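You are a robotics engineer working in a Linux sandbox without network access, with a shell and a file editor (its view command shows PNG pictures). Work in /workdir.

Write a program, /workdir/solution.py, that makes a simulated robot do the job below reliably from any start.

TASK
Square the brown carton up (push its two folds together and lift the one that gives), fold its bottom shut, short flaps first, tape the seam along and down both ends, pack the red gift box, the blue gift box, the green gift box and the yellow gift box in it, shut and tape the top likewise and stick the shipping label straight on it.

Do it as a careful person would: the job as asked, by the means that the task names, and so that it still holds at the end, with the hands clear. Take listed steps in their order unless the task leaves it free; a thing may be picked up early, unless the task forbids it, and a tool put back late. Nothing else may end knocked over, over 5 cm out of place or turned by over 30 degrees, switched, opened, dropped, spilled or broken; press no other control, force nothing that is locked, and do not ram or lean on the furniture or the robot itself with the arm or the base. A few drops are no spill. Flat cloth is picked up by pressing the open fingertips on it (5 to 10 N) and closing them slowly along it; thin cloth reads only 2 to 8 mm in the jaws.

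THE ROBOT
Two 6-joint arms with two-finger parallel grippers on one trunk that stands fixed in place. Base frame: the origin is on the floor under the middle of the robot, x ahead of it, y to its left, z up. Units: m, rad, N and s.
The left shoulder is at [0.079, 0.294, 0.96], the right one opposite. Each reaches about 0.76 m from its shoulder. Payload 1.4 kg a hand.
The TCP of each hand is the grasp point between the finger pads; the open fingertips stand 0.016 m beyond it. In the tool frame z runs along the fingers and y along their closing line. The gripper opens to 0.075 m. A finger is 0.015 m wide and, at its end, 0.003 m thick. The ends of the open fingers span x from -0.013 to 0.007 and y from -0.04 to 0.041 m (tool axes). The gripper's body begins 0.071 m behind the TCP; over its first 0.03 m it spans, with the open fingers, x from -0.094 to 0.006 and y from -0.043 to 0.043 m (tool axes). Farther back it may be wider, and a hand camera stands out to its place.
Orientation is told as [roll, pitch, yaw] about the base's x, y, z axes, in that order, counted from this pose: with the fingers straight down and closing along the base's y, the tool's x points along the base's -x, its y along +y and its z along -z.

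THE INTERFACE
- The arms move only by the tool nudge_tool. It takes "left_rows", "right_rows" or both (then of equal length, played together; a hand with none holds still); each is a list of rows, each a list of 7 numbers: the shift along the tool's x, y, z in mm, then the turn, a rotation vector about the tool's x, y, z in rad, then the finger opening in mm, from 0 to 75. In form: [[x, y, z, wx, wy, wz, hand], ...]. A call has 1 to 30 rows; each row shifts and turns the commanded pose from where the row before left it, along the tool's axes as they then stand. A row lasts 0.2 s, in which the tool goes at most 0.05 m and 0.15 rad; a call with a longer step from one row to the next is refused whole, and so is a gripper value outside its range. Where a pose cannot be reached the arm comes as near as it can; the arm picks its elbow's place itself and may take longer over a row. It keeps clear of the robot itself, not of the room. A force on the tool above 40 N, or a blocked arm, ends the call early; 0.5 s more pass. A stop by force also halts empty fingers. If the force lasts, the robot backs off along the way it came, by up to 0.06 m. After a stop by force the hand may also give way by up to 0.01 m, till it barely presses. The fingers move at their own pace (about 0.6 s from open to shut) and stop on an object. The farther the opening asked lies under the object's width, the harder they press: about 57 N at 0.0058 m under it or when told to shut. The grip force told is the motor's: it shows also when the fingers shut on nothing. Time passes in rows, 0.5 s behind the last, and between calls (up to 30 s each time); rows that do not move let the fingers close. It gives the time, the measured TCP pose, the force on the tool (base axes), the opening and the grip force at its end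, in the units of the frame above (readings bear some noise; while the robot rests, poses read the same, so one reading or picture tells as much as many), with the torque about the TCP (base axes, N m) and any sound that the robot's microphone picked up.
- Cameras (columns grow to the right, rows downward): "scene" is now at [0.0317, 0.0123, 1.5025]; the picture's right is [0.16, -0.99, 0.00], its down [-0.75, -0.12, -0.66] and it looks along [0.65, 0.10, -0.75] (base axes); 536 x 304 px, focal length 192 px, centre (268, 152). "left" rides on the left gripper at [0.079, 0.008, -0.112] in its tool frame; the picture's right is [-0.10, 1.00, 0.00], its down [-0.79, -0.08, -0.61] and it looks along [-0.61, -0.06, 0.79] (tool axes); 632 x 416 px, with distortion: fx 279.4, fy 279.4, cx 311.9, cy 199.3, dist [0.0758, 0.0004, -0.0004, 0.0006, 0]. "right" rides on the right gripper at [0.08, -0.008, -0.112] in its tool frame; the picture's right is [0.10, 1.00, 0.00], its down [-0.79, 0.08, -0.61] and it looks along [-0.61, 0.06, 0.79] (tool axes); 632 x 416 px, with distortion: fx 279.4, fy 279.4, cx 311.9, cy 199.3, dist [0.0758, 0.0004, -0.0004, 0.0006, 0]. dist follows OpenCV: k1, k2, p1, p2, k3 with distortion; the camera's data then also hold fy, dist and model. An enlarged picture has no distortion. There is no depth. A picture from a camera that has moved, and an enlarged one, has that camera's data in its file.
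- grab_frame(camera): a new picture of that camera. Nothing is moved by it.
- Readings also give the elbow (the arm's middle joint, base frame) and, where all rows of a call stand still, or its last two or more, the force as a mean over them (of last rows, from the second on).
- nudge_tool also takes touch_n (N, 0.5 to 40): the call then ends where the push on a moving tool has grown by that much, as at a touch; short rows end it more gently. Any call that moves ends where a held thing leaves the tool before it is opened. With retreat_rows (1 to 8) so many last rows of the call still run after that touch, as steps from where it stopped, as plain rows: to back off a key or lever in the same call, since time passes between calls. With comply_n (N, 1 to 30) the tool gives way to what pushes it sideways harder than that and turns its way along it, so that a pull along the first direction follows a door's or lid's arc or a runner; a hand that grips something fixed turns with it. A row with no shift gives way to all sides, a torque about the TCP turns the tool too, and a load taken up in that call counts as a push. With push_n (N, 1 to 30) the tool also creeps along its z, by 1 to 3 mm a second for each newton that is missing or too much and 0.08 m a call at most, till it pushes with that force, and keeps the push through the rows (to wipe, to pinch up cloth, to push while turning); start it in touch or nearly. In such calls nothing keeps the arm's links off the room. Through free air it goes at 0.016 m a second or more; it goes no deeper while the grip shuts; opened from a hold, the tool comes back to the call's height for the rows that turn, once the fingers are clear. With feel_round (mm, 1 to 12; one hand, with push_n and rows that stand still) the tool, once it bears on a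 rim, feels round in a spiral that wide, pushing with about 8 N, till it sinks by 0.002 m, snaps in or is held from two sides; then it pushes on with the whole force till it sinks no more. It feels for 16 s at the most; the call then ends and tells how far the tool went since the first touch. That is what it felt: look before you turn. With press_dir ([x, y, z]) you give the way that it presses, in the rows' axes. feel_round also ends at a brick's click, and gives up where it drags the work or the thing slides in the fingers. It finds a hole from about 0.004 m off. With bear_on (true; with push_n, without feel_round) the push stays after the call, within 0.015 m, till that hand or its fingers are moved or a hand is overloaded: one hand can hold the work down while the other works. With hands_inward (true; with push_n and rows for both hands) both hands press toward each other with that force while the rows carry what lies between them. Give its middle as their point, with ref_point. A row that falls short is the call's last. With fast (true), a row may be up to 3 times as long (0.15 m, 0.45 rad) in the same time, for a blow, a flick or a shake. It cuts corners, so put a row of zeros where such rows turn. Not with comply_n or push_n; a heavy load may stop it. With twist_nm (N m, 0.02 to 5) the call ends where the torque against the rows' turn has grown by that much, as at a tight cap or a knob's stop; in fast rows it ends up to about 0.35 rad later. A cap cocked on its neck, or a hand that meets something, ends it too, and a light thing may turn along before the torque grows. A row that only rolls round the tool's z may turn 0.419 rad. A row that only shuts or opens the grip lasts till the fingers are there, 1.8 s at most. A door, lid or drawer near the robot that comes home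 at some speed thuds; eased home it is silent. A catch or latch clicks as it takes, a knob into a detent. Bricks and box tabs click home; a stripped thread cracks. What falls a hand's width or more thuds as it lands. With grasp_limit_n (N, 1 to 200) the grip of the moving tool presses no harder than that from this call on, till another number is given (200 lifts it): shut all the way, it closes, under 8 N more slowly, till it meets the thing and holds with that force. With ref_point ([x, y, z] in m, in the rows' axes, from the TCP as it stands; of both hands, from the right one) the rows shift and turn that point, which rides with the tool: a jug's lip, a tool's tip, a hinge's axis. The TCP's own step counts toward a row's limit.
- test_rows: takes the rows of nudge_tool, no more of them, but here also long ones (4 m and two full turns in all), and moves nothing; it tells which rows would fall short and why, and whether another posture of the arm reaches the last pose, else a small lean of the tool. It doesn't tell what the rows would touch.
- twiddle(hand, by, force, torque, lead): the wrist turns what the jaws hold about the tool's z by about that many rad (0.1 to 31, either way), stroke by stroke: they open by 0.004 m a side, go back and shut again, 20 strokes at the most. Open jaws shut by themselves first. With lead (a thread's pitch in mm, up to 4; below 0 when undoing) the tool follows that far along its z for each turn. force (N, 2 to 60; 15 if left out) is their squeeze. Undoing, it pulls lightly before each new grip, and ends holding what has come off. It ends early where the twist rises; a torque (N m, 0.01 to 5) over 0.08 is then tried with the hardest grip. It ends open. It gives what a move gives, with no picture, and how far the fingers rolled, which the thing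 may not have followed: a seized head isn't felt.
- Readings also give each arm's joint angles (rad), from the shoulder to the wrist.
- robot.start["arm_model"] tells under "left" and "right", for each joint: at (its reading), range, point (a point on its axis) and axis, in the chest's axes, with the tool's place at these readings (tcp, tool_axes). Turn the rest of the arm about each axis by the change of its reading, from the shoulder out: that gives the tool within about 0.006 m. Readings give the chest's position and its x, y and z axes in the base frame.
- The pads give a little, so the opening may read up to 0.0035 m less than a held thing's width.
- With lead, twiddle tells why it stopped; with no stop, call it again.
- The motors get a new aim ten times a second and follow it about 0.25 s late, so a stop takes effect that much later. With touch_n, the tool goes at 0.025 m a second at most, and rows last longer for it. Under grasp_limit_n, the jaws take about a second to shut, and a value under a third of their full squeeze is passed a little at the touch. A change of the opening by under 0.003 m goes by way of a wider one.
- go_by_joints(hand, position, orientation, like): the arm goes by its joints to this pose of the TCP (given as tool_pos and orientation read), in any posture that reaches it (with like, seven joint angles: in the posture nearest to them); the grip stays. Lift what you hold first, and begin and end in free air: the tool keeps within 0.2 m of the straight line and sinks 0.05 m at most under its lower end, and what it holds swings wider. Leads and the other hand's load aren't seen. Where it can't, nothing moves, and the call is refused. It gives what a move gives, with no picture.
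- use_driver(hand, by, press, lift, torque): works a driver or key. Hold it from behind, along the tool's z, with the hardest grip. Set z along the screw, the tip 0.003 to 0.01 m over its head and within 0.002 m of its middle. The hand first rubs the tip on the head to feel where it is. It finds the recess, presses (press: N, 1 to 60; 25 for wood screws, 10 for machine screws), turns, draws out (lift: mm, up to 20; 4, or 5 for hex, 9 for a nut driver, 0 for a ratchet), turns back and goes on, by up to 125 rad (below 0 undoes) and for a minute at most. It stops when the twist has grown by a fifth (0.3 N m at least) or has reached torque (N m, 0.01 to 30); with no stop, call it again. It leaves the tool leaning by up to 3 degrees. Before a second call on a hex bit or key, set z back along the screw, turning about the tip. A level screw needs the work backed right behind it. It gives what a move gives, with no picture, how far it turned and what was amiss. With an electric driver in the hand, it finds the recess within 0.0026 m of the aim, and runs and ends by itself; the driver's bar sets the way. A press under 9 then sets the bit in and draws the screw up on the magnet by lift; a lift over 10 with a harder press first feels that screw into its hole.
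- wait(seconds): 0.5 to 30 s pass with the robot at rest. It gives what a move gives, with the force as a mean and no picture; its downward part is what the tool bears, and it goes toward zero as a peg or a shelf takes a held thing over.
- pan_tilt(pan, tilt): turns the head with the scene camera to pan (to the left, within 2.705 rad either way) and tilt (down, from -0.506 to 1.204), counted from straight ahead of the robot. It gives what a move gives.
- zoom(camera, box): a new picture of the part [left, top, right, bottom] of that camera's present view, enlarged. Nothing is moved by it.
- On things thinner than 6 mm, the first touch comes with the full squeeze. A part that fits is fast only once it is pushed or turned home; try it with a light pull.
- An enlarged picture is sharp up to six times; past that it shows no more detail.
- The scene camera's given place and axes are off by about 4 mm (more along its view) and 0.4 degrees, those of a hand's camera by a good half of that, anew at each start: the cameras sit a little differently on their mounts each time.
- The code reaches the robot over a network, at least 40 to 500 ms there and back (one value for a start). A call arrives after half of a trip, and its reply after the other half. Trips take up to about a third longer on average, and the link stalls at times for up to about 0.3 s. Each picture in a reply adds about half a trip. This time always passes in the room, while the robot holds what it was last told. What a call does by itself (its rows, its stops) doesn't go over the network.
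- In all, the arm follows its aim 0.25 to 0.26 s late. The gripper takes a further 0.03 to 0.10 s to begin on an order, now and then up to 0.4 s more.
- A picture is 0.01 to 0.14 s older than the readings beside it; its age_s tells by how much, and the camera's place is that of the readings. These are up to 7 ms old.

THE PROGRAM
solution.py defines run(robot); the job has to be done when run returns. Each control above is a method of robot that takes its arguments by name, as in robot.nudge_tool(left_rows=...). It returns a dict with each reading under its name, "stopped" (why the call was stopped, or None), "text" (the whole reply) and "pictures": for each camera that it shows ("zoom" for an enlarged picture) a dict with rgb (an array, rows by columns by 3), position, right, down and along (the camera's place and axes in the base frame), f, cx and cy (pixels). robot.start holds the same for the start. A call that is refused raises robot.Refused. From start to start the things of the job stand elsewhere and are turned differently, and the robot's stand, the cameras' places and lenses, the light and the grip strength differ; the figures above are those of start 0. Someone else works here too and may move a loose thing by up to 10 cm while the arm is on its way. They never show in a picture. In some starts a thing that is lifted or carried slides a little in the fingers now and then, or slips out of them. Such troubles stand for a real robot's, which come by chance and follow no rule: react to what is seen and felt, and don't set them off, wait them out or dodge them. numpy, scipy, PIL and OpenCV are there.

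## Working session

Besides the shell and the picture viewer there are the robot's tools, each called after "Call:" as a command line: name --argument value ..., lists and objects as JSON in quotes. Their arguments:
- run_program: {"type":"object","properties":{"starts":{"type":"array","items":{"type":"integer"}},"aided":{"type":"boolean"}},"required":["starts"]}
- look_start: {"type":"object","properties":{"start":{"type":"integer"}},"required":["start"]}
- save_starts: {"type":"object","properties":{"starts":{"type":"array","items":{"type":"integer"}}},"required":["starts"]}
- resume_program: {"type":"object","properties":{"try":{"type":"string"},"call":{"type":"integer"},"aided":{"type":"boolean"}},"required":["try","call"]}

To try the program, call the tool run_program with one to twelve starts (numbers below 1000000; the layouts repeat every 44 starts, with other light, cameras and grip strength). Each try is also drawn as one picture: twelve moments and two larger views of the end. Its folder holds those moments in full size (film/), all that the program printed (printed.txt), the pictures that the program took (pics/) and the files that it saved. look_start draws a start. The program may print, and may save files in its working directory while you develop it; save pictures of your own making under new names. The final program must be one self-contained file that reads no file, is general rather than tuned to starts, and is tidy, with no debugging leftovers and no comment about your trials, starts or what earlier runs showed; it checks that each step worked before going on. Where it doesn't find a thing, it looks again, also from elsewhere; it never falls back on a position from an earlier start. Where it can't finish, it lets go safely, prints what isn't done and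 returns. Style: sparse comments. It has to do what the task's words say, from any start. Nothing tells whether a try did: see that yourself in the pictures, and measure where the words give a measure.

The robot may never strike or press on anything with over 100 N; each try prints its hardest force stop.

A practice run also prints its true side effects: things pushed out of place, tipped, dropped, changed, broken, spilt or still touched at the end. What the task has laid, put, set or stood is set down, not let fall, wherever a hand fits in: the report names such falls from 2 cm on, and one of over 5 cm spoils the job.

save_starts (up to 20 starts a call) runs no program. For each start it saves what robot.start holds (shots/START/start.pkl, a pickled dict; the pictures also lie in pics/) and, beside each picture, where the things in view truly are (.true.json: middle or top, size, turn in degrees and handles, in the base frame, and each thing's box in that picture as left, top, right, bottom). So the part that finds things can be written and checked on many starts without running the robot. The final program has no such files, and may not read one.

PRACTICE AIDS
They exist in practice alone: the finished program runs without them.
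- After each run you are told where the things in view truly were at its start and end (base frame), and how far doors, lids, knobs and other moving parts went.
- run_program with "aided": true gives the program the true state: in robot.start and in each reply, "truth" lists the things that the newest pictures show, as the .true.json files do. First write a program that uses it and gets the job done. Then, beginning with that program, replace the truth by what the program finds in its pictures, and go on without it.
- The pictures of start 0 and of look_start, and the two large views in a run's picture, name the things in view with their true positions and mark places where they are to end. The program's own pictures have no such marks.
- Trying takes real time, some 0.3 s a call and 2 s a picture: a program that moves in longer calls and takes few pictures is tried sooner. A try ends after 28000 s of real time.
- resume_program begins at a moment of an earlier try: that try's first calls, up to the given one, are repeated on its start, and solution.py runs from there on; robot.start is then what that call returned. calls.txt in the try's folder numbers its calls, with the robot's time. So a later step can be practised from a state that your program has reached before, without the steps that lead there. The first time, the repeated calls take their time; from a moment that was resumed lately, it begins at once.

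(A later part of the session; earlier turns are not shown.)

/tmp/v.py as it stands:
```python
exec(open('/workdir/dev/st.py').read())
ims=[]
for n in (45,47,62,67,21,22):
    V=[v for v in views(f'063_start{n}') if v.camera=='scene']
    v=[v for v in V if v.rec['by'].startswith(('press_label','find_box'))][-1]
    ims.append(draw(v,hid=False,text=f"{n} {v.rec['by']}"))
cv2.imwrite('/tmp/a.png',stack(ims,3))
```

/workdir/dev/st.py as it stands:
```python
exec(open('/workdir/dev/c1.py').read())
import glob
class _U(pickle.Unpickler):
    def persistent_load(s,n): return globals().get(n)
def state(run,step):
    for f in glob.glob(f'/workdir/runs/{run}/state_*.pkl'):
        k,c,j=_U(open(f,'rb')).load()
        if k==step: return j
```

View /tmp/a.png

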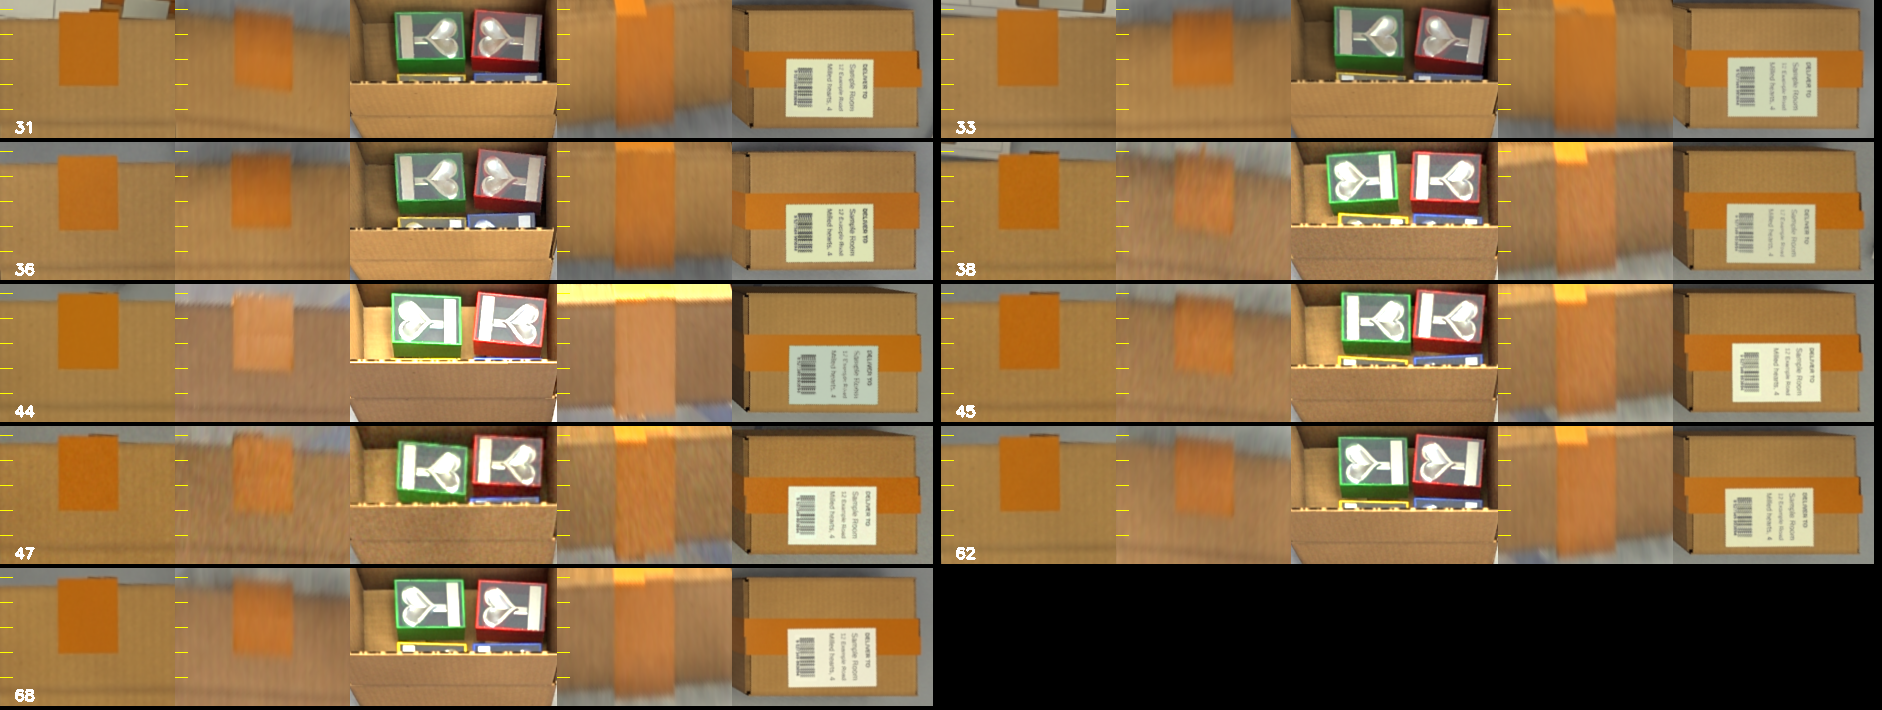

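```bash
cd /workdir && cat dev/v.py; df -h /workdir | tail -1
```

```text
# picture check of tries from the program's own pictures: python3 dev/v.py RUN [first last]
exec(open('/workdir/dev/lib.py').read())
from PIL import Image
def pics(d):
    out=[]
    for f in sorted(glob.glob(d+'/pics/*.png'),key=lambda f:int(os.path.basename(f).split('_')[0])):
        j=json.load(open(f[:-4]+'.json')); kind=f[:-4].split('_')[-1]; p=None
        if kind=='zoom':
            r=np.array(j['along'])+np.array(j['right'])*(268-j['cx'])/j['f']+np.array(j['down'])*(152-j['cy'])/j['f']; p=np.array(j['position'])+r*(.8-j['position'][2])/r[2]
        out.append((kind,p,f,j))
    return out
def load(P,white):
    return View({**P[3],'rgb':np.array(Image.open(P[2]).convert('RGB'))},white)
def face(v,B,o,a,b,la,lb,step=.0008):
    s,t=np.meshgrid(np.arange(-la,la,step),np.arange(-lb,lb,step))
    px=v.project(apply(B,o+s[...,None]*a+t[...,None]*b)); im=np.stack([sample(v.rgb[...,k],px) for k in (2,1,0)],-1)
    im=im*150/np.median(im[...,2]); g=im.mean(-1,keepdims=True)
    return np.clip(g+(im-g)*1.5,0,255).astype(np.uint8)
def marks(im):
    for k in range(5): cv2.line(im,(0,int((.0075+.02*k)/.0008)),(12,int((.0075+.02*k)/.0008)),(0,255,255),1)
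    return im
rows=[]
D=sorted(glob.glob(f'/workdir/runs/{sys.argv[1]}_start*'),key=lambda d:int(d.split('start')[1]))
if len(sys.argv)>2: D=D[int(sys.argv[2]):int(sys.argv[3])]
for d in D:
  try:
    P=pics(d); white=white_of(np.array(Image.open([p for p in P if p[0]=='scene'][0][2]).convert('RGB')))
    gun=[i for i,p in enumerate(P) if p[0]=='zoom' and p[1][1]<-.22 and p[3]['f']<900]
    left=[i for i,p in enumerate(P) if p[0]=='left']; right=[i for i,p in enumerate(P) if p[0]=='right']
    lastpick=max(left); g1=max(i for i in gun if i<lastpick); Zs=lambda i:[p for p in P[i+1:] if p[0]=='zoom' and abs(p[1][1])<.17 and p[3]['f']<1000]
    half,full=(load(p,white) for p in Zs(g1)[:2]); inside=load(Zs(lastpick)[1],white); end=load([p for p in P if p[0]=='zoom'][-2],white)
    mid=lambda v,z:v.on_level([268,152],z)
    H=carton_in(half,[level(*mid(half,.8535)+dx*X,5)@pose(R=rot(Y,90)) for dx in (.02,.04)],SHUT,OPEN)[0]
    F=carton_in(full,[level(*mid(full,.84)[:2],UPRIGHT,15)],OPEN,SHUT)[0]
    E=carton_in(end,[level(*mid(end,UPRIGHT),21)],SHUT,SHUT)[0]
    I=carton_in(inside,[level(*mid(inside,.84)[:2],UPRIGHT,90)],OPEN,SHUT)[0]
    ims=[marks(face(half,H,-END*X,-Y,-Z,.07,.055)),marks(face(full,F,-END*X,-Y,Z,.07,.055)),face(inside,I,-.008*Z,-X,Y,.12,.08,.00116),marks(face(end,E,-END*X,-Y,-Z,.07,.055)),face(end,E,.0475*Z,X,-Y,.13,.09,.0013)]
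    row=np.hstack([cv2.resize(i,(i.shape[1],138)) for i in ims]); cv2.putText(row,d.split('start')[1],(14,132),0,.5,(255,255,255),2); rows.append(np.pad(row,((0,4),(0,8),(0,0))))
  except Exception as e: print(d,repr(e))
cv2.imwrite('/tmp/a.png',stack(rows,2))
/dev/vda        252G   18G   64G  22% /
```

Call:
run_program --starts '[41,42,43,90,92,94,96,98,100,102]'

```text
start 41: the program ran to its end; ended at 1522 s after 757 calls; force stops 0; side effects: none; picture: runs/069_start41/film.png
truly, at the start (base frame, m): brown carton middle [0.448, 0.123, 0.742], turned -58.0 degrees; red gift box middle [0.609, 0.358, 0.756], turned -95.0 degrees; brown carton inside top [0.414, 0.102, 0.818], turned -58.0 degrees; blue gift box middle [0.451, 0.372, 0.756], turned 172.0 degrees; green gift box middle [0.34, 0.33, 0.756], turned -30.0 degrees; yellow gift box middle [0.485, 0.53, 0.756], turned -180.0 degrees; shipping label middle [0.664, -0.173, 0.815], turned -67.0 degrees; brown carton front bottom flap middle [0.377, 0.079, 0.742], turned to 0.0 degrees (shut 90.0, open 0.0); brown carton left bottom flap middle [0.361, 0.11, 0.748], turned to 0.0 degrees (shut 90.0, open 0.0); brown carton back bottom flap middle [0.457, -0.048, 0.751], turned to 0.0 degrees (shut 90.0, open 0.0); brown carton left wall middle [0.429, 0.153, 0.748], turned to 2.0 degrees (shut 90.0, open 0.0); brown carton back wall middle [0.528, -0.003, 0.751], turned to 178.0 degrees (shut 90.0, open 0.0); brown carton left top flap middle [0.496, 0.196, 0.748], turned to 0.0 degrees (shut 90.0, open 0.0); brown carton front top flap middle [0.518, 0.168, 0.742], turned to 0.0 degrees (shut 90.0, open 0.0); brown carton back top flap middle [0.599, 0.042, 0.751], turned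 to 0.0 degrees (shut 90.0, open 0.0)
truly, at the end (base frame, m): brown carton middle [0.376, 0.077, 0.787], turned 21.0 degrees; yellow gift box middle [0.42, 0.045, 0.763], turned 111.0 degrees; shipping label middle [0.411, -0.017, 0.835], turned -69.0 degrees
truly, parts that move: brown carton front bottom flap turns from 90 (shut) to 0 (open) degrees: 0 at the start, 0 to 90.3 on the way, 90 at the end; brown carton left bottom flap turns from 90 (shut) to 0 (open) degrees: 0 at the start, 0 to 130 on the way, 89.7 at the end; brown carton back bottom flap turns from 90 (shut) to 0 (open) degrees: 0 at the start, -0.7 to 90.3 on the way, 90 at the end; brown carton left wall turns from 90 (shut) to 0 (open) degrees: 2 at the start, 2 to 135 on the way, 89.1 at the end; brown carton back wall turns from 90 (shut) to 0 (open) degrees: 178 at the start, 45 to 178 on the way, 90.9 at the end; brown carton left top flap turns from 90 (shut) to 0 (open) degrees: 0 at the start, -1.8 to 119.3 on the way, 89.9 at the end; brown carton front top flap turns from 90 (shut) to 0 (open) degrees: 0 at the start, -4 to 90.3 on the way, 90.2 at the end; brown carton back top flap turns from 90 (shut) to 0 (open) degrees: 0 at the start, -0.7 to 90.3 on the way, 90.1 at the end
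Could not square the carton: the flat carton does not slide to the work place.
Could not square the carton: the flat carton does not slide to the work place.
The carton is packed, taped and labelled.

start 42: the program ran to its end; ended at 1295 s after 561 calls; force stops 0; side effects: none; picture: runs/069_start42/film.png
truly, at the start (base frame, m): brown carton middle [0.3, -0.018, 0.742], turned -82.0 degrees; red gift box middle [0.289, 0.243, 0.756], turned -114.0 degrees; brown carton inside top [0.261, -0.023, 0.818], turned -82.0 degrees; blue gift box middle [0.496, 0.281, 0.756], turned -117.0 degrees; green gift box middle [0.506, 0.154, 0.756], turned -60.0 degrees; yellow gift box middle [0.327, 0.464, 0.756], turned -114.0 degrees; shipping label middle [0.598, -0.265, 0.815], turned -117.0 degrees; brown carton left wall middle [0.295, 0.017, 0.748], turned to 2.0 degrees (shut 90.0, open 0.0); brown carton left bottom flap middle [0.216, 0.005, 0.748], turned to 0.0 degrees (shut 90.0, open 0.0); brown carton front bottom flap middle [0.217, -0.03, 0.742], turned to 0.0 degrees (shut 90.0, open 0.0); brown carton left top flap middle [0.374, 0.028, 0.748], turned to 0.0 degrees (shut 90.0, open 0.0); brown carton front top flap middle [0.383, -0.006, 0.742], turned to 0.0 degrees (shut 90.0, open 0.0); brown carton back wall middle [0.322, -0.166, 0.751], turned to 178.0 degrees (shut 90.0, open 0.0); brown carton back bottom flap middle [0.239, -0.178, 0.751], turned to 0.0 degrees (shut 90.0, open 0.0); brown carton back top flap middle [0.405, -0.154, 0.751], turned to 0.0 degrees (shut 90.0, open 0.0); leaflet middle [0.707, 0.141, 0.873], turned -94.0 degrees
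truly, at the end (base frame, m): brown carton middle [0.373, 0.071, 0.787], turned 20.0 degrees; yellow gift box middle [0.417, 0.04, 0.762], turned 113.0 degrees; shipping label middle [0.415, -0.028, 0.835], turned -70.0 degrees; red tape gun middle [0.424, -0.46, 0.769], turned -8.0 degrees
truly, parts that move: brown carton left wall turns from 90 (shut) to 0 (open) degrees: 2 at the start, 2 to 135 on the way, 87.6 at the end; brown carton left bottom flap turns from 90 (shut) to 0 (open) degrees: 0 at the start, 0 to 130.6 on the way, 89.7 at the end; brown carton front bottom flap turns from 90 (shut) to 0 (open) degrees: 0 at the start, 0 to 90.3 on the way, 90 at the end; brown carton left top flap turns from 90 (shut) to 0 (open) degrees: 0 at the start, -2 to 124.1 on the way, 89.9 at the end; brown carton front top flap turns from 90 (shut) to 0 (open) degrees: 0 at the start, -3.5 to 90.3 on the way, 90.2 at the end; brown carton back wall turns from 90 (shut) to 0 (open) degrees: 178 at the start, 45 to 178 on the way, 92.4 at the end; brown carton back bottom flap turns from 90 (shut) to 0 (open) degrees: 0 at the start, 0 to 90.3 on the way, 90 at the end; brown carton back top flap turns from 90 (shut) to 0 (open) degrees: 0 at the start, -1.5 to 90.3 on the way, 90.2 at the end
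The carton is packed, taped and labelled.

start 43: the program ran to its end; ended at 1168 s after 576 calls; force stops 0; side effects: none; picture: runs/069_start43/film.png
truly, at the start (base frame, m): brown carton middle [0.41, 0.085, 0.742], turned -90.0 degrees; red gift box middle [0.327, 0.241, 0.756], turned 86.0 degrees; brown carton inside top [0.37, 0.085, 0.818], turned -90.0 degrees; blue gift box middle [0.322, 0.452, 0.756], turned -112.0 degrees; green gift box middle [0.617, 0.278, 0.756], turned 123.0 degrees; yellow gift box middle [0.64, 0.14, 0.756], turned -163.0 degrees; shipping label middle [0.63, -0.27, 0.815], turned -90.0 degrees; brown carton back bottom flap middle [0.326, -0.065, 0.751], turned to 0.0 degrees (shut 90.0, open 0.0); brown carton front bottom flap middle [0.326, 0.085, 0.742], turned to 0.0 degrees (shut 90.0, open 0.0); brown carton left bottom flap middle [0.33, 0.12, 0.748], turned to 0.0 degrees (shut 90.0, open 0.0); brown carton back wall middle [0.41, -0.065, 0.751], turned to 178.0 degrees (shut 90.0, open 0.0); brown carton left wall middle [0.41, 0.12, 0.748], turned to 2.0 degrees (shut 90.0, open 0.0); brown carton back top flap middle [0.494, -0.065, 0.751], turned to 0.0 degrees (shut 90.0, open 0.0); brown carton front top flap middle [0.494, 0.085, 0.742], turned to 0.0 degrees (shut 90.0, open 0.0); brown carton left top flap middle [0.49, 0.12, 0.748], turned to 0.0 degrees (shut 90.0, open 0.0); red tape gun middle [0.434, -0.381, 0.769], turned 10.0 degrees
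truly, at the end (base frame, m): brown carton middle [0.38, 0.077, 0.787], turned 21.0 degrees; yellow gift box middle [0.419, 0.043, 0.762], turned -69.0 degrees; shipping label middle [0.416, -0.023, 0.835], turned -69.0 degrees; red tape gun middle [0.427, -0.389, 0.769], turned 9.0 degrees
truly, parts that move: brown carton back bottom flap turns from 90 (shut) to 0 (open) degrees: 0 at the start, 0 to 90.3 on the way, 90 at the end; brown carton front bottom flap turns from 90 (shut) to 0 (open) degrees: 0 at the start, -0.7 to 90.3 on the way, 90 at the end; brown carton left bottom flap turns from 90 (shut) to 0 (open) degrees: 0 at the start, 0 to 141.3 on the way, 89.7 at the end; brown carton back wall turns from 90 (shut) to 0 (open) degrees: 178 at the start, 45 to 178 on the way, 90.5 at the end; brown carton left wall turns from 90 (shut) to 0 (open) degrees: 2 at the start, 2 to 135 on the way, 89.5 at the end; brown carton back top flap turns from 90 (shut) to 0 (open) degrees: 0 at the start, -1.5 to 90.3 on the way, 90.2 at the end; brown carton front top flap turns from 90 (shut) to 0 (open) degrees: 0 at the start, -3.7 to 90.3 on the way, 90.2 at the end; brown carton left top flap turns from 90 (shut) to 0 (open) degrees: 0 at the start, -2.1 to 119.9 on the way, 89.9 at the end
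The carton is packed, taped and labelled.

start 90: the program ran to its end; ended at 1237 s after 627 calls; force stops 0; side effects: none; picture: runs/069_start90/film.png
truly, at the start (base frame, m): brown carton middle [0.36, 0.085, 0.742], turned -90.0 degrees; red gift box middle [0.539, 0.101, 0.756], turned 111.0 degrees; brown carton inside top [0.32, 0.085, 0.818], turned -90.0 degrees; blue gift box middle [0.543, 0.271, 0.756], turned -169.0 degrees; green gift box middle [0.304, 0.26, 0.756], turned -80.0 degrees; yellow gift box middle [0.408, 0.466, 0.756], turned -123.0 degrees; shipping label middle [0.58, -0.27, 0.815], turned -90.0 degrees; brown carton back bottom flap middle [0.276, -0.065, 0.751], turned to 0.0 degrees (shut 90.0, open 0.0); brown carton back wall middle [0.36, -0.065, 0.751], turned to 178.0 degrees (shut 90.0, open 0.0); brown carton front bottom flap middle [0.276, 0.085, 0.742], turned to 0.0 degrees (shut 90.0, open 0.0); brown carton left bottom flap middle [0.28, 0.12, 0.748], turned to 0.0 degrees (shut 90.0, open 0.0); brown carton back top flap middle [0.444, -0.065, 0.751], turned to 0.0 degrees (shut 90.0, open 0.0); brown carton left wall middle [0.36, 0.12, 0.748], turned to 2.0 degrees (shut 90.0, open 0.0); brown carton front top flap middle [0.444, 0.085, 0.742], turned to 0.0 degrees (shut 90.0, open 0.0); brown carton left top flap middle [0.44, 0.12, 0.748], turned to 0.0 degrees (shut 90.0, open 0.0); red tape gun middle [0.384, -0.381, 0.769], turned 10.0 degrees
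truly, at the end (base frame, m): brown carton middle [0.376, 0.074, 0.787], turned 20.0 degrees; yellow gift box middle [0.415, 0.042, 0.762], turned 111.0 degrees; shipping label middle [0.408, -0.025, 0.836], turned -70.0 degrees; red tape gun middle [0.39, -0.386, 0.769], turned 9.0 degrees
truly, parts that move: brown carton back bottom flap turns from 90 (shut) to 0 (open) degrees: 0 at the start, 0 to 90.3 on the way, 90 at the end; brown carton back wall turns from 90 (shut) to 0 (open) degrees: 178 at the start, 45 to 178 on the way, 89.9 at the end; brown carton front bottom flap turns from 90 (shut) to 0 (open) degrees: 0 at the start, -1.9 to 90.3 on the way, 90 at the end; brown carton left bottom flap turns from 90 (shut) to 0 (open) degrees: 0 at the start, 0 to 139.3 on the way, 89.7 at the end; brown carton back top flap turns from 90 (shut) to 0 (open) degrees: 0 at the start, -0.5 to 90.3 on the way, 89.8 at the end; brown carton left wall turns from 90 (shut) to 0 (open) degrees: 2 at the start, 2 to 135 on the way, 90.1 at the end; brown carton front top flap turns from 90 (shut) to 0 (open) degrees: 0 at the start, -3.5 to 89.3 on the way, 89.3 at the end; brown carton left top flap turns from 90 (shut) to 0 (open) degrees: 0 at the start, -1.8 to 119.8 on the way, 89.7 at the end
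The carton is packed, taped and labelled.

start 92: the program ran to its end; ended at 1421 s after 576 calls; force stops 0; side effects: none; picture: runs/069_start92/film.png
truly, at the start (base frame, m): brown carton middle [0.445, -0.197, 0.742], turned -109.0 degrees; red gift box middle [0.437, 0.113, 0.756], turned -172.0 degrees; brown carton inside top [0.408, -0.184, 0.818], turned -109.0 degrees; blue gift box middle [0.406, 0.006, 0.756], turned 114.0 degrees; green gift box middle [0.423, 0.337, 0.756], turned 25.0 degrees; yellow gift box middle [0.595, 0.099, 0.756], turned -36.0 degrees; shipping label middle [0.696, -0.387, 0.815], turned -76.0 degrees; red tape gun middle [0.44, -0.559, 0.769], turned -8.0 degrees; brown carton right wall middle [0.383, -0.372, 0.744], turned to 2.0 degrees (shut 90.0, open 0.0); brown carton right bottom flap middle [0.308, -0.345, 0.744], turned to -0.0 degrees (shut 90.0, open 0.0); brown carton right top flap middle [0.459, -0.398, 0.744], turned to -0.0 degrees (shut 90.0, open 0.0); brown carton back wall middle [0.395, -0.338, 0.751], turned to 178.0 degrees (shut 90.0, open 0.0); brown carton back bottom flap middle [0.316, -0.31, 0.751], turned to 0.0 degrees (shut 90.0, open 0.0); brown carton back top flap middle [0.474, -0.366, 0.751], turned to 0.0 degrees (shut 90.0, open 0.0); brown carton front bottom flap middle [0.366, -0.169, 0.742], turned to 0.0 degrees (shut 90.0, open 0.0); brown carton front top flap middle [0.524, -0.225, 0.742], turned to 0.0 degrees (shut 90.0, open 0.0)
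truly, at the end (base frame, m): brown carton middle [0.366, 0.07, 0.787], turned 21.0 degrees; yellow gift box middle [0.406, 0.039, 0.762], turned -68.0 degrees; shipping label middle [0.405, -0.03, 0.835], turned -70.0 degrees
truly, parts that move: brown carton right wall turns from 90 (shut) to 0 (open) degrees: 2 at the start, 2 to 90.7 on the way, 87.7 at the end; brown carton right bottom flap turns from 90 (shut) to 0 (open) degrees: -0 at the start, -0 to 138.4 on the way, 89.7 at the end; brown carton right top flap turns from 90 (shut) to 0 (open) degrees: -0 at the start, -0.8 to 119 on the way, 89.9 at the end; brown carton back wall turns from 90 (shut) to 0 (open) degrees: 178 at the start, 45 to 178 on the way, 92.3 at the end; brown carton back bottom flap turns from 90 (shut) to 0 (open) degrees: 0 at the start, 0 to 90.3 on the way, 90 at the end; brown carton back top flap turns from 90 (shut) to 0 (open) degrees: 0 at the start, -1.5 to 90.3 on the way, 90.2 at the end; brown carton front bottom flap turns from 90 (shut) to 0 (open) degrees: 0 at the start, -0.4 to 90.3 on the way, 90 at the end; brown carton front top flap turns from 90 (shut) to 0 (open) degrees: 0 at the start, -2.8 to 90.3 on the way, 90.2 at the end
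The carton is packed, taped and labelled.

start 94: the program ran to its end; ended at 1211 s after 569 calls; force stops 0; side effects: none; picture: runs/069_start94/film.png
truly, at the start (base frame, m): brown carton middle [0.51, -0.059, 0.742], turned -96.0 degrees; red gift box middle [0.704, 0.236, 0.756], turned 98.0 degrees; brown carton inside top [0.471, -0.055, 0.818], turned -96.0 degrees; blue gift box middle [0.517, 0.252, 0.756], turned 7.0 degrees; green gift box middle [0.398, 0.277, 0.756], turned -151.0 degrees; yellow gift box middle [0.704, 0.117, 0.756], turned -66.0 degrees; shipping label middle [0.696, -0.305, 0.815], turned -81.0 degrees; brown carton front bottom flap middle [0.427, -0.05, 0.742], turned to 0.0 degrees (shut 90.0, open 0.0); brown carton left bottom flap middle [0.434, -0.015, 0.748], turned to 0.0 degrees (shut 90.0, open 0.0); brown carton back bottom flap middle [0.41, -0.199, 0.751], turned to 0.0 degrees (shut 90.0, open 0.0); brown carton left wall middle [0.514, -0.024, 0.748], turned to 2.0 degrees (shut 90.0, open 0.0); brown carton back wall middle [0.493, -0.208, 0.751], turned to 178.0 degrees (shut 90.0, open 0.0); brown carton left top flap middle [0.593, -0.033, 0.748], turned to 0.0 degrees (shut 90.0, open 0.0); brown carton front top flap middle [0.593, -0.068, 0.742], turned to 0.0 degrees (shut 90.0, open 0.0); brown carton back top flap middle [0.577, -0.217, 0.751], turned to 0.0 degrees (shut 90.0, open 0.0)
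truly, at the end (base frame, m): brown carton middle [0.379, 0.069, 0.787], turned 22.0 degrees; yellow gift box middle [0.427, 0.041, 0.763], turned -65.0 degrees; shipping label middle [0.421, -0.026, 0.835], turned -67.0 degrees
truly, parts that move: brown carton front bottom flap turns from 90 (shut) to 0 (open) degrees: 0 at the start, -1.4 to 90.3 on the way, 90 at the end; brown carton left bottom flap turns from 90 (shut) to 0 (open) degrees: 0 at the start, 0 to 132.6 on the way, 89.7 at the end; brown carton back bottom flap turns from 90 (shut) to 0 (open) degrees: 0 at the start, 0 to 90.3 on the way, 90 at the end; brown carton left wall turns from 90 (shut) to 0 (open) degrees: 2 at the start, 2 to 135 on the way, 87.9 at the end; brown carton back wall turns from 90 (shut) to 0 (open) degrees: 178 at the start, 45 to 178 on the way, 92.1 at the end; brown carton left top flap turns from 90 (shut) to 0 (open) degrees: 0 at the start, -1.7 to 119.3 on the way, 89.9 at the end; brown carton front top flap turns from 90 (shut) to 0 (open) degrees: 0 at the start, -2.9 to 90.3 on the way, 90.2 at the end; brown carton back top flap turns from 90 (shut) to 0 (open) degrees: 0 at the start, -1.3 to 90.3 on the way, 90.2 at the end
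The carton is packed, taped and labelled.

start 96: the program ran to its end; ended at 1292 s after 555 calls; force stops 0; side effects: none; picture: runs/069_start96/film.png
truly, at the start (base frame, m): brown carton middle [0.41, 0.085, 0.742], turned -90.0 degrees; red gift box middle [0.436, 0.294, 0.756], turned -61.0 degrees; brown carton inside top [0.37, 0.085, 0.818], turned -90.0 degrees; blue gift box middle [0.623, 0.241, 0.756], turned 27.0 degrees; green gift box middle [0.397, 0.485, 0.756], turned 129.0 degrees; yellow gift box middle [0.533, 0.367, 0.756], turned -2.0 degrees; brown carton back bottom flap middle [0.326, -0.065, 0.751], turned to 0.0 degrees (shut 90.0, open 0.0); brown carton back wall middle [0.41, -0.065, 0.751], turned to 178.0 degrees (shut 90.0, open 0.0); brown carton front bottom flap middle [0.326, 0.085, 0.742], turned to 0.0 degrees (shut 90.0, open 0.0); brown carton left bottom flap middle [0.33, 0.12, 0.748], turned to 0.0 degrees (shut 90.0, open 0.0); brown carton left wall middle [0.41, 0.12, 0.748], turned to 2.0 degrees (shut 90.0, open 0.0); brown carton back top flap middle [0.494, -0.065, 0.751], turned to 0.0 degrees (shut 90.0, open 0.0); brown carton front top flap middle [0.494, 0.085, 0.742], turned to 0.0 degrees (shut 90.0, open 0.0); brown carton left top flap middle [0.49, 0.12, 0.748], turned to 0.0 degrees (shut 90.0, open 0.0); red tape gun middle [0.434, -0.381, 0.769], turned 10.0 degrees
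truly, at the end (base frame, m): brown carton middle [0.372, 0.08, 0.787], turned 21.0 degrees; yellow gift box middle [0.413, 0.05, 0.762], turned 112.0 degrees; shipping label middle [0.408, -0.017, 0.835], turned -69.0 degrees; red tape gun middle [0.448, -0.385, 0.769], turned 10.0 degrees
truly, parts that move: brown carton back bottom flap turns from 90 (shut) to 0 (open) degrees: 0 at the start, 0 to 90.3 on the way, 90 at the end; brown carton back wall turns from 90 (shut) to 0 (open) degrees: 178 at the start, 45 to 178 on the way, 89.7 at the end; brown carton front bottom flap turns from 90 (shut) to 0 (open) degrees: 0 at the start, -1.1 to 90.3 on the way, 90 at the end; brown carton left bottom flap turns from 90 (shut) to 0 (open) degrees: 0 at the start, 0 to 141.6 on the way, 89.7 at the end; brown carton left wall turns from 90 (shut) to 0 (open) degrees: 2 at the start, 2 to 135 on the way, 90.3 at the end; brown carton back top flap turns from 90 (shut) to 0 (open) degrees: 0 at the start, -1.4 to 90.3 on the way, 90.2 at the end; brown carton front top flap turns from 90 (shut) to 0 (open) degrees: 0 at the start, -1.8 to 90.3 on the way, 90.2 at the end; brown carton left top flap turns from 90 (shut) to 0 (open) degrees: 0 at the start, -1.5 to 116.7 on the way, 89.9 at the end
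The carton is packed, taped and labelled.

start 98: the program ran to its end; ended at 1201 s after 595 calls; force stops 0; side effects: none; picture: runs/069_start98/film.png
truly, at the start (base frame, m): brown carton middle [0.465, 0.049, 0.742], turned -85.0 degrees; red gift box middle [0.64, 0.001, 0.756], turned -116.0 degrees; brown carton inside top [0.426, 0.046, 0.818], turned -85.0 degrees; blue gift box middle [0.421, 0.474, 0.756], turned -180.0 degrees; green gift box middle [0.504, 0.344, 0.756], turned -174.0 degrees; yellow gift box middle [0.407, 0.236, 0.756], turned -54.0 degrees; shipping label middle [0.691, -0.281, 0.815], turned -110.0 degrees; red tape gun middle [0.444, -0.427, 0.769], turned -6.0 degrees; brown carton left bottom flap middle [0.383, 0.078, 0.748], turned to 0.0 degrees (shut 90.0, open 0.0); brown carton left wall middle [0.463, 0.084, 0.748], turned to 2.0 degrees (shut 90.0, open 0.0); brown carton front bottom flap middle [0.382, 0.042, 0.742], turned to 0.0 degrees (shut 90.0, open 0.0); brown carton left top flap middle [0.542, 0.091, 0.748], turned to 0.0 degrees (shut 90.0, open 0.0); brown carton right bottom flap middle [0.401, -0.142, 0.744], turned to -0.0 degrees (shut 90.0, open 0.0); brown carton front top flap middle [0.549, 0.056, 0.742], turned to 0.0 degrees (shut 90.0, open 0.0); brown carton back bottom flap middle [0.394, -0.107, 0.751], turned to 0.0 degrees (shut 90.0, open 0.0); brown carton right wall middle [0.48, -0.135, 0.744], turned to 2.0 degrees (shut 90.0, open 0.0)
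truly, at the end (base frame, m): brown carton middle [0.374, 0.076, 0.787], turned 21.0 degrees; yellow gift box middle [0.43, 0.047, 0.763], turned 114.0 degrees; shipping label middle [0.415, -0.02, 0.835], turned -69.0 degrees; red tape gun middle [0.45, -0.433, 0.769], turned -6.0 degrees
truly, parts that move: brown carton left bottom flap turns from 90 (shut) to 0 (open) degrees: 0 at the start, 0 to 131.1 on the way, 89.7 at the end; brown carton left wall turns from 90 (shut) to 0 (open) degrees: 2 at the start, 2 to 135 on the way, 87.9 at the end; brown carton front bottom flap turns from 90 (shut) to 0 (open) degrees: 0 at the start, 0 to 90.3 on the way, 90 at the end; brown carton left top flap turns from 90 (shut) to 0 (open) degrees: 0 at the start, -1.5 to 124.2 on the way, 90 at the end; brown carton right bottom flap turns from 90 (shut) to 0 (open) degrees: -0 at the start, -0 to 135 on the way, 89.7 at the end; brown carton front top flap turns from 90 (shut) to 0 (open) degrees: 0 at the start, -1.7 to 90.3 on the way, 90.3 at the end; brown carton back bottom flap turns from 90 (shut) to 0 (open) degrees: 0 at the start, 0 to 90.3 on the way, 90 at the end; brown carton right wall turns from 90 (shut) to 0 (open) degrees: 2 at the start, 2 to 135 on the way, 87.9 at the end
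The carton is packed, taped and labelled.

start 100: the program ran to its end; ended at 1206 s after 580 calls; force stops 0; side effects: none; picture: runs/069_start100/film.png
truly, at the start (base frame, m): brown carton middle [0.395, 0.012, 0.742], turned -54.0 degrees; red gift box middle [0.596, 0.286, 0.756], turned -5.0 degrees; brown carton inside top [0.363, -0.012, 0.818], turned -54.0 degrees; blue gift box middle [0.408, 0.386, 0.756], turned 61.0 degrees; green gift box middle [0.578, 0.137, 0.756], turned -175.0 degrees; yellow gift box middle [0.453, 0.242, 0.756], turned 13.0 degrees; shipping label middle [0.705, -0.258, 0.815], turned -104.0 degrees; brown carton front bottom flap middle [0.327, -0.038, 0.742], turned to 0.0 degrees (shut 90.0, open 0.0); brown carton left bottom flap middle [0.31, -0.007, 0.748], turned to 0.0 degrees (shut 90.0, open 0.0); brown carton back bottom flap middle [0.415, -0.159, 0.751], turned to 0.0 degrees (shut 90.0, open 0.0); brown carton left wall middle [0.375, 0.04, 0.748], turned to 2.0 degrees (shut 90.0, open 0.0); brown carton left top flap middle [0.439, 0.087, 0.748], turned to 0.0 degrees (shut 90.0, open 0.0); brown carton back wall middle [0.483, -0.11, 0.751], turned to 178.0 degrees (shut 90.0, open 0.0); brown carton front top flap middle [0.463, 0.061, 0.742], turned to 0.0 degrees (shut 90.0, open 0.0); brown carton back top flap middle [0.551, -0.061, 0.751], turned to 0.0 degrees (shut 90.0, open 0.0)
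truly, at the end (base frame, m): brown carton middle [0.383, 0.08, 0.787], turned 20.0 degrees; yellow gift box middle [0.426, 0.047, 0.762], turned -68.0 degrees; shipping label middle [0.421, -0.017, 0.835], turned -69.0 degrees
truly, parts that move: brown carton front bottom flap turns from 90 (shut) to 0 (open) degrees: 0 at the start, 0 to 90.3 on the way, 90 at the end; brown carton left bottom flap turns from 90 (shut) to 0 (open) degrees: 0 at the start, 0 to 136.5 on the way, 89.7 at the end; brown carton back bottom flap turns from 90 (shut) to 0 (open) degrees: 0 at the start, 0 to 90.3 on the way, 90 at the end; brown carton left wall turns from 90 (shut) to 0 (open) degrees: 2 at the start, 2 to 135 on the way, 88.6 at the end; brown carton left top flap turns from 90 (shut) to 0 (open) degrees: 0 at the start, -1.9 to 117.3 on the way, 89.8 at the end; brown carton back wall turns from 90 (shut) to 0 (open) degrees: 178 at the start, 45 to 178 on the way, 91.4 at the end; brown carton front top flap turns from 90 (shut) to 0 (open) degrees: 0 at the start, -3.1 to 90.2 on the way, 90.1 at the end; brown carton back top flap turns from 90 (shut) to 0 (open) degrees: 0 at the start, -1.5 to 90.3 on the way, 90 at the end
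The carton is packed, taped and labelled.

start 102: the program ran to its end; ended at 1328 s after 579 calls; force stops 1, the hardest at 40 N; side effects: none; picture: runs/069_start102/film.png
truly, at the start (base frame, m): brown carton middle [0.358, -0.016, 0.742], turned -113.0 degrees; red gift box middle [0.251, 0.195, 0.756], turned -155.0 degrees; brown carton inside top [0.322, -0.001, 0.818], turned -113.0 degrees; blue gift box middle [0.261, 0.391, 0.756], turned 46.0 degrees; green gift box middle [0.402, 0.288, 0.756], turned 61.0 degrees; yellow gift box middle [0.535, 0.324, 0.756], turned 74.0 degrees; shipping label middle [0.671, -0.269, 0.815], turned -92.0 degrees; brown carton back wall middle [0.299, -0.154, 0.751], turned to 178.0 degrees (shut 90.0, open 0.0); brown carton left wall middle [0.372, 0.016, 0.748], turned to 2.0 degrees (shut 90.0, open 0.0); brown carton back bottom flap middle [0.222, -0.121, 0.751], turned to 0.0 degrees (shut 90.0, open 0.0); brown carton front bottom flap middle [0.281, 0.017, 0.742], turned to 0.0 degrees (shut 90.0, open 0.0); brown carton back top flap middle [0.376, -0.187, 0.751], turned to 0.0 degrees (shut 90.0, open 0.0); brown carton left bottom flap middle [0.299, 0.048, 0.748], turned to 0.0 degrees (shut 90.0, open 0.0); brown carton front top flap middle [0.435, -0.05, 0.742], turned to 0.0 degrees (shut 90.0, open 0.0); brown carton left top flap middle [0.446, -0.016, 0.748], turned to 0.0 degrees (shut 90.0, open 0.0)
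truly, at the end (base frame, m): brown carton middle [0.372, 0.08, 0.787], turned 21.0 degrees; yellow gift box middle [0.413, 0.047, 0.762], turned -68.0 degrees; shipping label middle [0.412, -0.015, 0.835], turned -69.0 degrees; red tape gun middle [0.468, -0.451, 0.769], turned 2.0 degrees
truly, parts that move: brown carton back wall turns from 90 (shut) to 0 (open) degrees: 178 at the start, 45 to 178 on the way, 91.3 at the end; brown carton left wall turns from 90 (shut) to 0 (open) degrees: 2 at the start, 2 to 135 on the way, 88.7 at the end; brown carton back bottom flap turns from 90 (shut) to 0 (open) degrees: 0 at the start, 0 to 90.3 on the way, 90 at the end; brown carton front bottom flap turns from 90 (shut) to 0 (open) degrees: 0 at the start, 0 to 90 on the way, 90 at the end; brown carton back top flap turns from 90 (shut) to 0 (open) degrees: 0 at the start, -1.4 to 90.3 on the way, 90.2 at the end; brown carton left bottom flap turns from 90 (shut) to 0 (open) degrees: 0 at the start, 0 to 134.9 on the way, 89.7 at the end; brown carton front top flap turns from 90 (shut) to 0 (open) degrees: 0 at the start, -3.1 to 90.3 on the way, 90.2 at the end; brown carton left top flap turns from 90 (shut) to 0 (open) degrees: 0 at the start, -1.6 to 123.1 on the way, 89.9 at the end
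Could not make room: a move was stopped (stopped in row 7 (left hand): the force on the tool passed its limit at 40 N (the readings are from after the stop); the commanded pose is now the measured one).
The carton is packed, taped and labelled.
```

```bash
cd /workdir; cp solution.py solution_069.py; rm -f /tmp/a.png; timeout 550 python3 dev/v.py 069 2>&1 | tail -3
```

```text
(no output)
```

```bash
cd /workdir && cat src/p7_fold.py | sed -n 1,135p
```

```text
# ---------------------------------------------------------------- folding

LYING, BOTTOM_UP, UPRIGHT = TABLE + vec(0.0785, 0.121, 0.0475)
LONG_FLAP = {"left": 1, "right": 3}
EDGE_HOLD = {"left": -0.03, "right": 0.082}
FLAP_PITCH = {"left": -4, "right": -22}


class Folder(Packer):
    def bring_flat(self):
        for slack in np.linspace(0.9, 1.9, 9):
            self.park()
            flat = self.find_flat()
            if within(flat, self.place, 0.012 * slack, 4 * slack):
                return
            shift, twist = (self.place - flat)[:2, 3], np.clip(-yaw_of(flat), -45, 45)

            def hand(side, s, up=0.0):
                frame = level(*(flat[:2, 3] + s * shift), TABLE + 0.011 + up, twist * (s ** 1.5 - 0.5))
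                spot = apply(frame, 0.095 * SIDE[side] * Y)
                return self.arms[side].eased(resting(spot, rot(X, -20 * SIDE[side]) @ rot(Y, np.interp(spot[0], (0.33, 0.55), (0, -35))) @ DOWN))

            self.hop(TABLE + 0.15, **both(lambda side: hand(side, 0, 0.025)), jaw=0)
            self.move(**both(lambda side: hand(side, 0)), speed=0.04, push=both(lambda side: -2 * Z))
            shares = np.linspace(0, 1, 3 + int(norm(shift) / 0.03 + abs(twist) / 15))[1:]
            self.rub(3, **both(lambda side: [shifted(hand(side, s), self.arms[side].miss * [1, 1, 0]) for s in shares]), speed=0.04)
            self.move(**both(lambda side: hand(side, 1, 0.03)), speed=0.06)
            self.flat = slid(flat, (*shift, twist))
        raise Trouble("the flat carton does not slide to the work place")

    def stop(self, y, z):
        return self.flat @ tip([0, y, z], rot(X, -35) @ DOWN)

    def lifter(self, y, z):
        return self.flat @ tip([0, y, z], rot(X, 30) @ DOWN)

    def raise_fold(self, force):
        """The left hand stands against one fold; the right pushes the other toward it and lifts it."""
        F, R, stop, lifter = self.flat, self.flat[:3, :3], self.stop, self.lifter
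        felt = lambda: [apply(inv(F), arm.end) for arm in (self.left, self.right)]

        def lift(angles, speed):
            pushes = np.interp(angles, (7, 20, 40, 60, 80), (force, 0.74 * force, 9, 4, 1))
            self.move(left=self.left.goal, right=[lifter(fold + 0.148 * (1 - cos(a)), 0.001 + 0.135 * sin(a)) for a in angles], speed=speed,
                      push={"left": [R @ vec(0, -0.7 * f * cos(a), -12) for f, a in zip(pushes, angles)],
                            "right": [R @ rot(X, -a) @ vec(0, f, 1.5) for f, a in zip(pushes, angles)]})
            return norm(self.right.miss) < 0.035

        self.hop(TABLE + 0.15, left=stop(0.203, 0.025), right=lifter(-0.207, 0.025), jaw={"left": 0, "right": 11}, exact=True)
        self.move(left=stop(0.203, 0), right=lifter(-0.207, 0.002), speed=0.03, push=both(lambda side: -2 * Z), rest=1)
        (_, _, left_z), (_, _, right_z) = felt()
        self.move(left=[stop(0.2, left_z + 0.003), stop(0.186, left_z + 0.002)], right=[lifter(y, right_z) for y in (-0.203, -0.194)],
                  speed=0.02, push={"left": [0 * Y, R @ -Y], "right": [0 * Y, R @ Y]}, rest=1)
        self.move(left=stop(felt()[0][1], left_z), push={"left": R @ vec(0, -2, -12)})
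        self.move(left=self.left.goal, right=[lifter(-0.194, right_z)] * 5, rest=2,
                  push={"left": R @ vec(0, -4, -12), "right": [R @ vec(0, f, -1) for f in range(3, 8)]})
        fold = felt()[1][1]
        self.move(left=self.left.goal, right=[lifter(fold, right_z)] * 6,
                  push={"left": [R @ vec(0, -0.7 * f, -12) for f in np.linspace(9, force, 6)], "right": [R @ vec(0, f, -1) for f in np.linspace(9, force, 6)]})
        return norm(self.right.miss) < 0.025 and lift((7, 12, 20), 0.025) and lift((30, 40, 50, 60), 0.04) and lift((70, 80, 91), 0.05)

    def raise_again(self):
        """The same for a carton that has sprung back part of the way."""
        arc = lambda a, back=0.0, up=0.0: self.lifter(-0.021 - 0.15 * cos(a) - back, 0.004 + 0.15 * sin(a) + up)
        self.hop(TABLE + 0.2, left=self.stop(0.193, 0.04), right=arc(self.opening, 0.015, 0.04), jaw={"left": 0, "right": 44}, exact=True)
        self.move(left=[self.stop(0.191, 0)] * 2, right=arc(self.opening, 0.015), speed=0.03, push={"left": [0 * Z, -10 * Z]})
        self.move(right=[arc(a) for a in np.linspace(self.opening, 94, 7)] + [arc(94, up=-0.015)], speed=0.03, rest=1)
        return norm(self.right.miss) < 0.035

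    def overbend(self):
        """Leans the walls over the other way, so that they spring back to square. Pressing down keeps their foot from sliding."""
        wall = lambda a: self.lifter(*(vec(0, -0.037, 0.003) + rot(X, -a) @ vec(0, -0.135, -0.003))[1:])
        top = lambda a, up=0.0: self.stop(0.023 - 0.147 * cos(a), 0.007 + 0.147 * sin(a) + up)
        way_round = [self.left.eased(self.stop(y, z), 0.03) for y, z in ((0.2, 0.025), (0.215, 0.06), (0.28, 0.11), (0.28, 0.19))]
        self.move(left=way_round, right=self.right.goal, push={"right": -4 * Z})
        self.move(left=top(118, 0.045), right=[wall(a) for a in (100, 110, 116)], jaw={"left": 0, "right": 11}, push={"right": [-2 * Z, 0 * Z]})
        self.move(left=[top(118), top(125)], speed=0.04)
        self.move(right=self.lifter(-0.14, 0.14))
        self.move(left=[top(135), top(142)], speed=0.04, rest=20)
        self.move(left=[top(a) for a in (135, 125, 115, 105)] + [top(105, 0.04)], speed=0.06)

    def square(self):
        for force in (21, 24, 26, 19, 26, 24):
            self.find_tube()
            if self.opening > 72 and self.box[1, 3] > 0.095:
                self.push_box("left", 0, self.box[1, 3] - 0.06, 0.006)
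                self.find_tube()
            if self.opening > 72:
                self.find_box()
                return
            if self.box is None:
                self.bring_flat()
                self.clear_gifts()
            if self.raise_fold(force) if self.box is None else self.raise_again():
                self.overbend()
            else:
                self.move(**both(lambda side: shifted(self.arms[side].goal, vec(0, 0.02 * SIDE[side], 0.05))), speed=0.06)
            self.box = self.flat @ lying(90)
        raise Trouble("the carton does not open")

    def facing(self, axis):
        """A level frame in the carton's middle whose y runs leftward along this axis of the carton."""
        x, y, _ = self.box[:3, axis] * np.sign(self.box[1, axis])
        return level(*self.box[:3, 3], deg(np.arctan2(y, x)) - 90)

    def push_box(self, side, axis, distance, height):
        s, frame = SIDE[side], shifted(self.facing(axis), (TABLE - self.box[2, 3]) * Z)
        pusher = lambda d, up=0.0: frame @ tip([0, s * (HALF[axis] + 0.008 - d), height + up], rot(X, -35 * s) @ DOWN)
        self.hop(TABLE + 0.17, **{side: [pusher(-0.02, 0.07), pusher(-0.02, 0.025)]}, jaw=0, exact=True)
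        self.move(**{side: [pusher(-0.015), pusher(distance)]}, speed=0.03)
        self.move(**{side: pusher(distance - 0.03, 0.03)}, speed=0.05)
        self.box, self.flat = (shifted(T, -s * distance * frame[:3, 1]) for T in (self.box, self.flat))
        self.park()

    def roll(self, axis, yaw, leftmost=0.04):
        """Holds the carton by two walls, tips it forward by a quarter turn and sets it down with this axis at the given yaw."""
        B, start = self.box, self.facing(axis)
        corners = apply(inv(start), np.concatenate(self.carton()))
        end = level(self.place[0, 3], min(self.place[1, 3] + 0.05, leftmost), 0, yaw - 90)

        def frame(angle, up):
            T = blend(start, end, angle / 90) @ pose(R=rot(Y, angle))
            return shifted(T, (TABLE + up - apply(T, corners)[:, 2].min()) * Z)

        def hand(side, style, angle, up=0.0, out=0.003):
            (lean, swing), s = style, SIDE[side]
            d = rot(Y, -swing - max(0, angle - sweep)) @ -Z
            return frame(angle, up) @ tip(s * (HALF[axis] + BOARD + out) * Y, axes(sin(lean) * d - cos(lean) * s * Y, d))

        def hands(angles, **where):
            return both(lambda s: [hand(s, styles[s][1], a, **where) for a in angles])

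        def carry(angles, up, force, **options):
```

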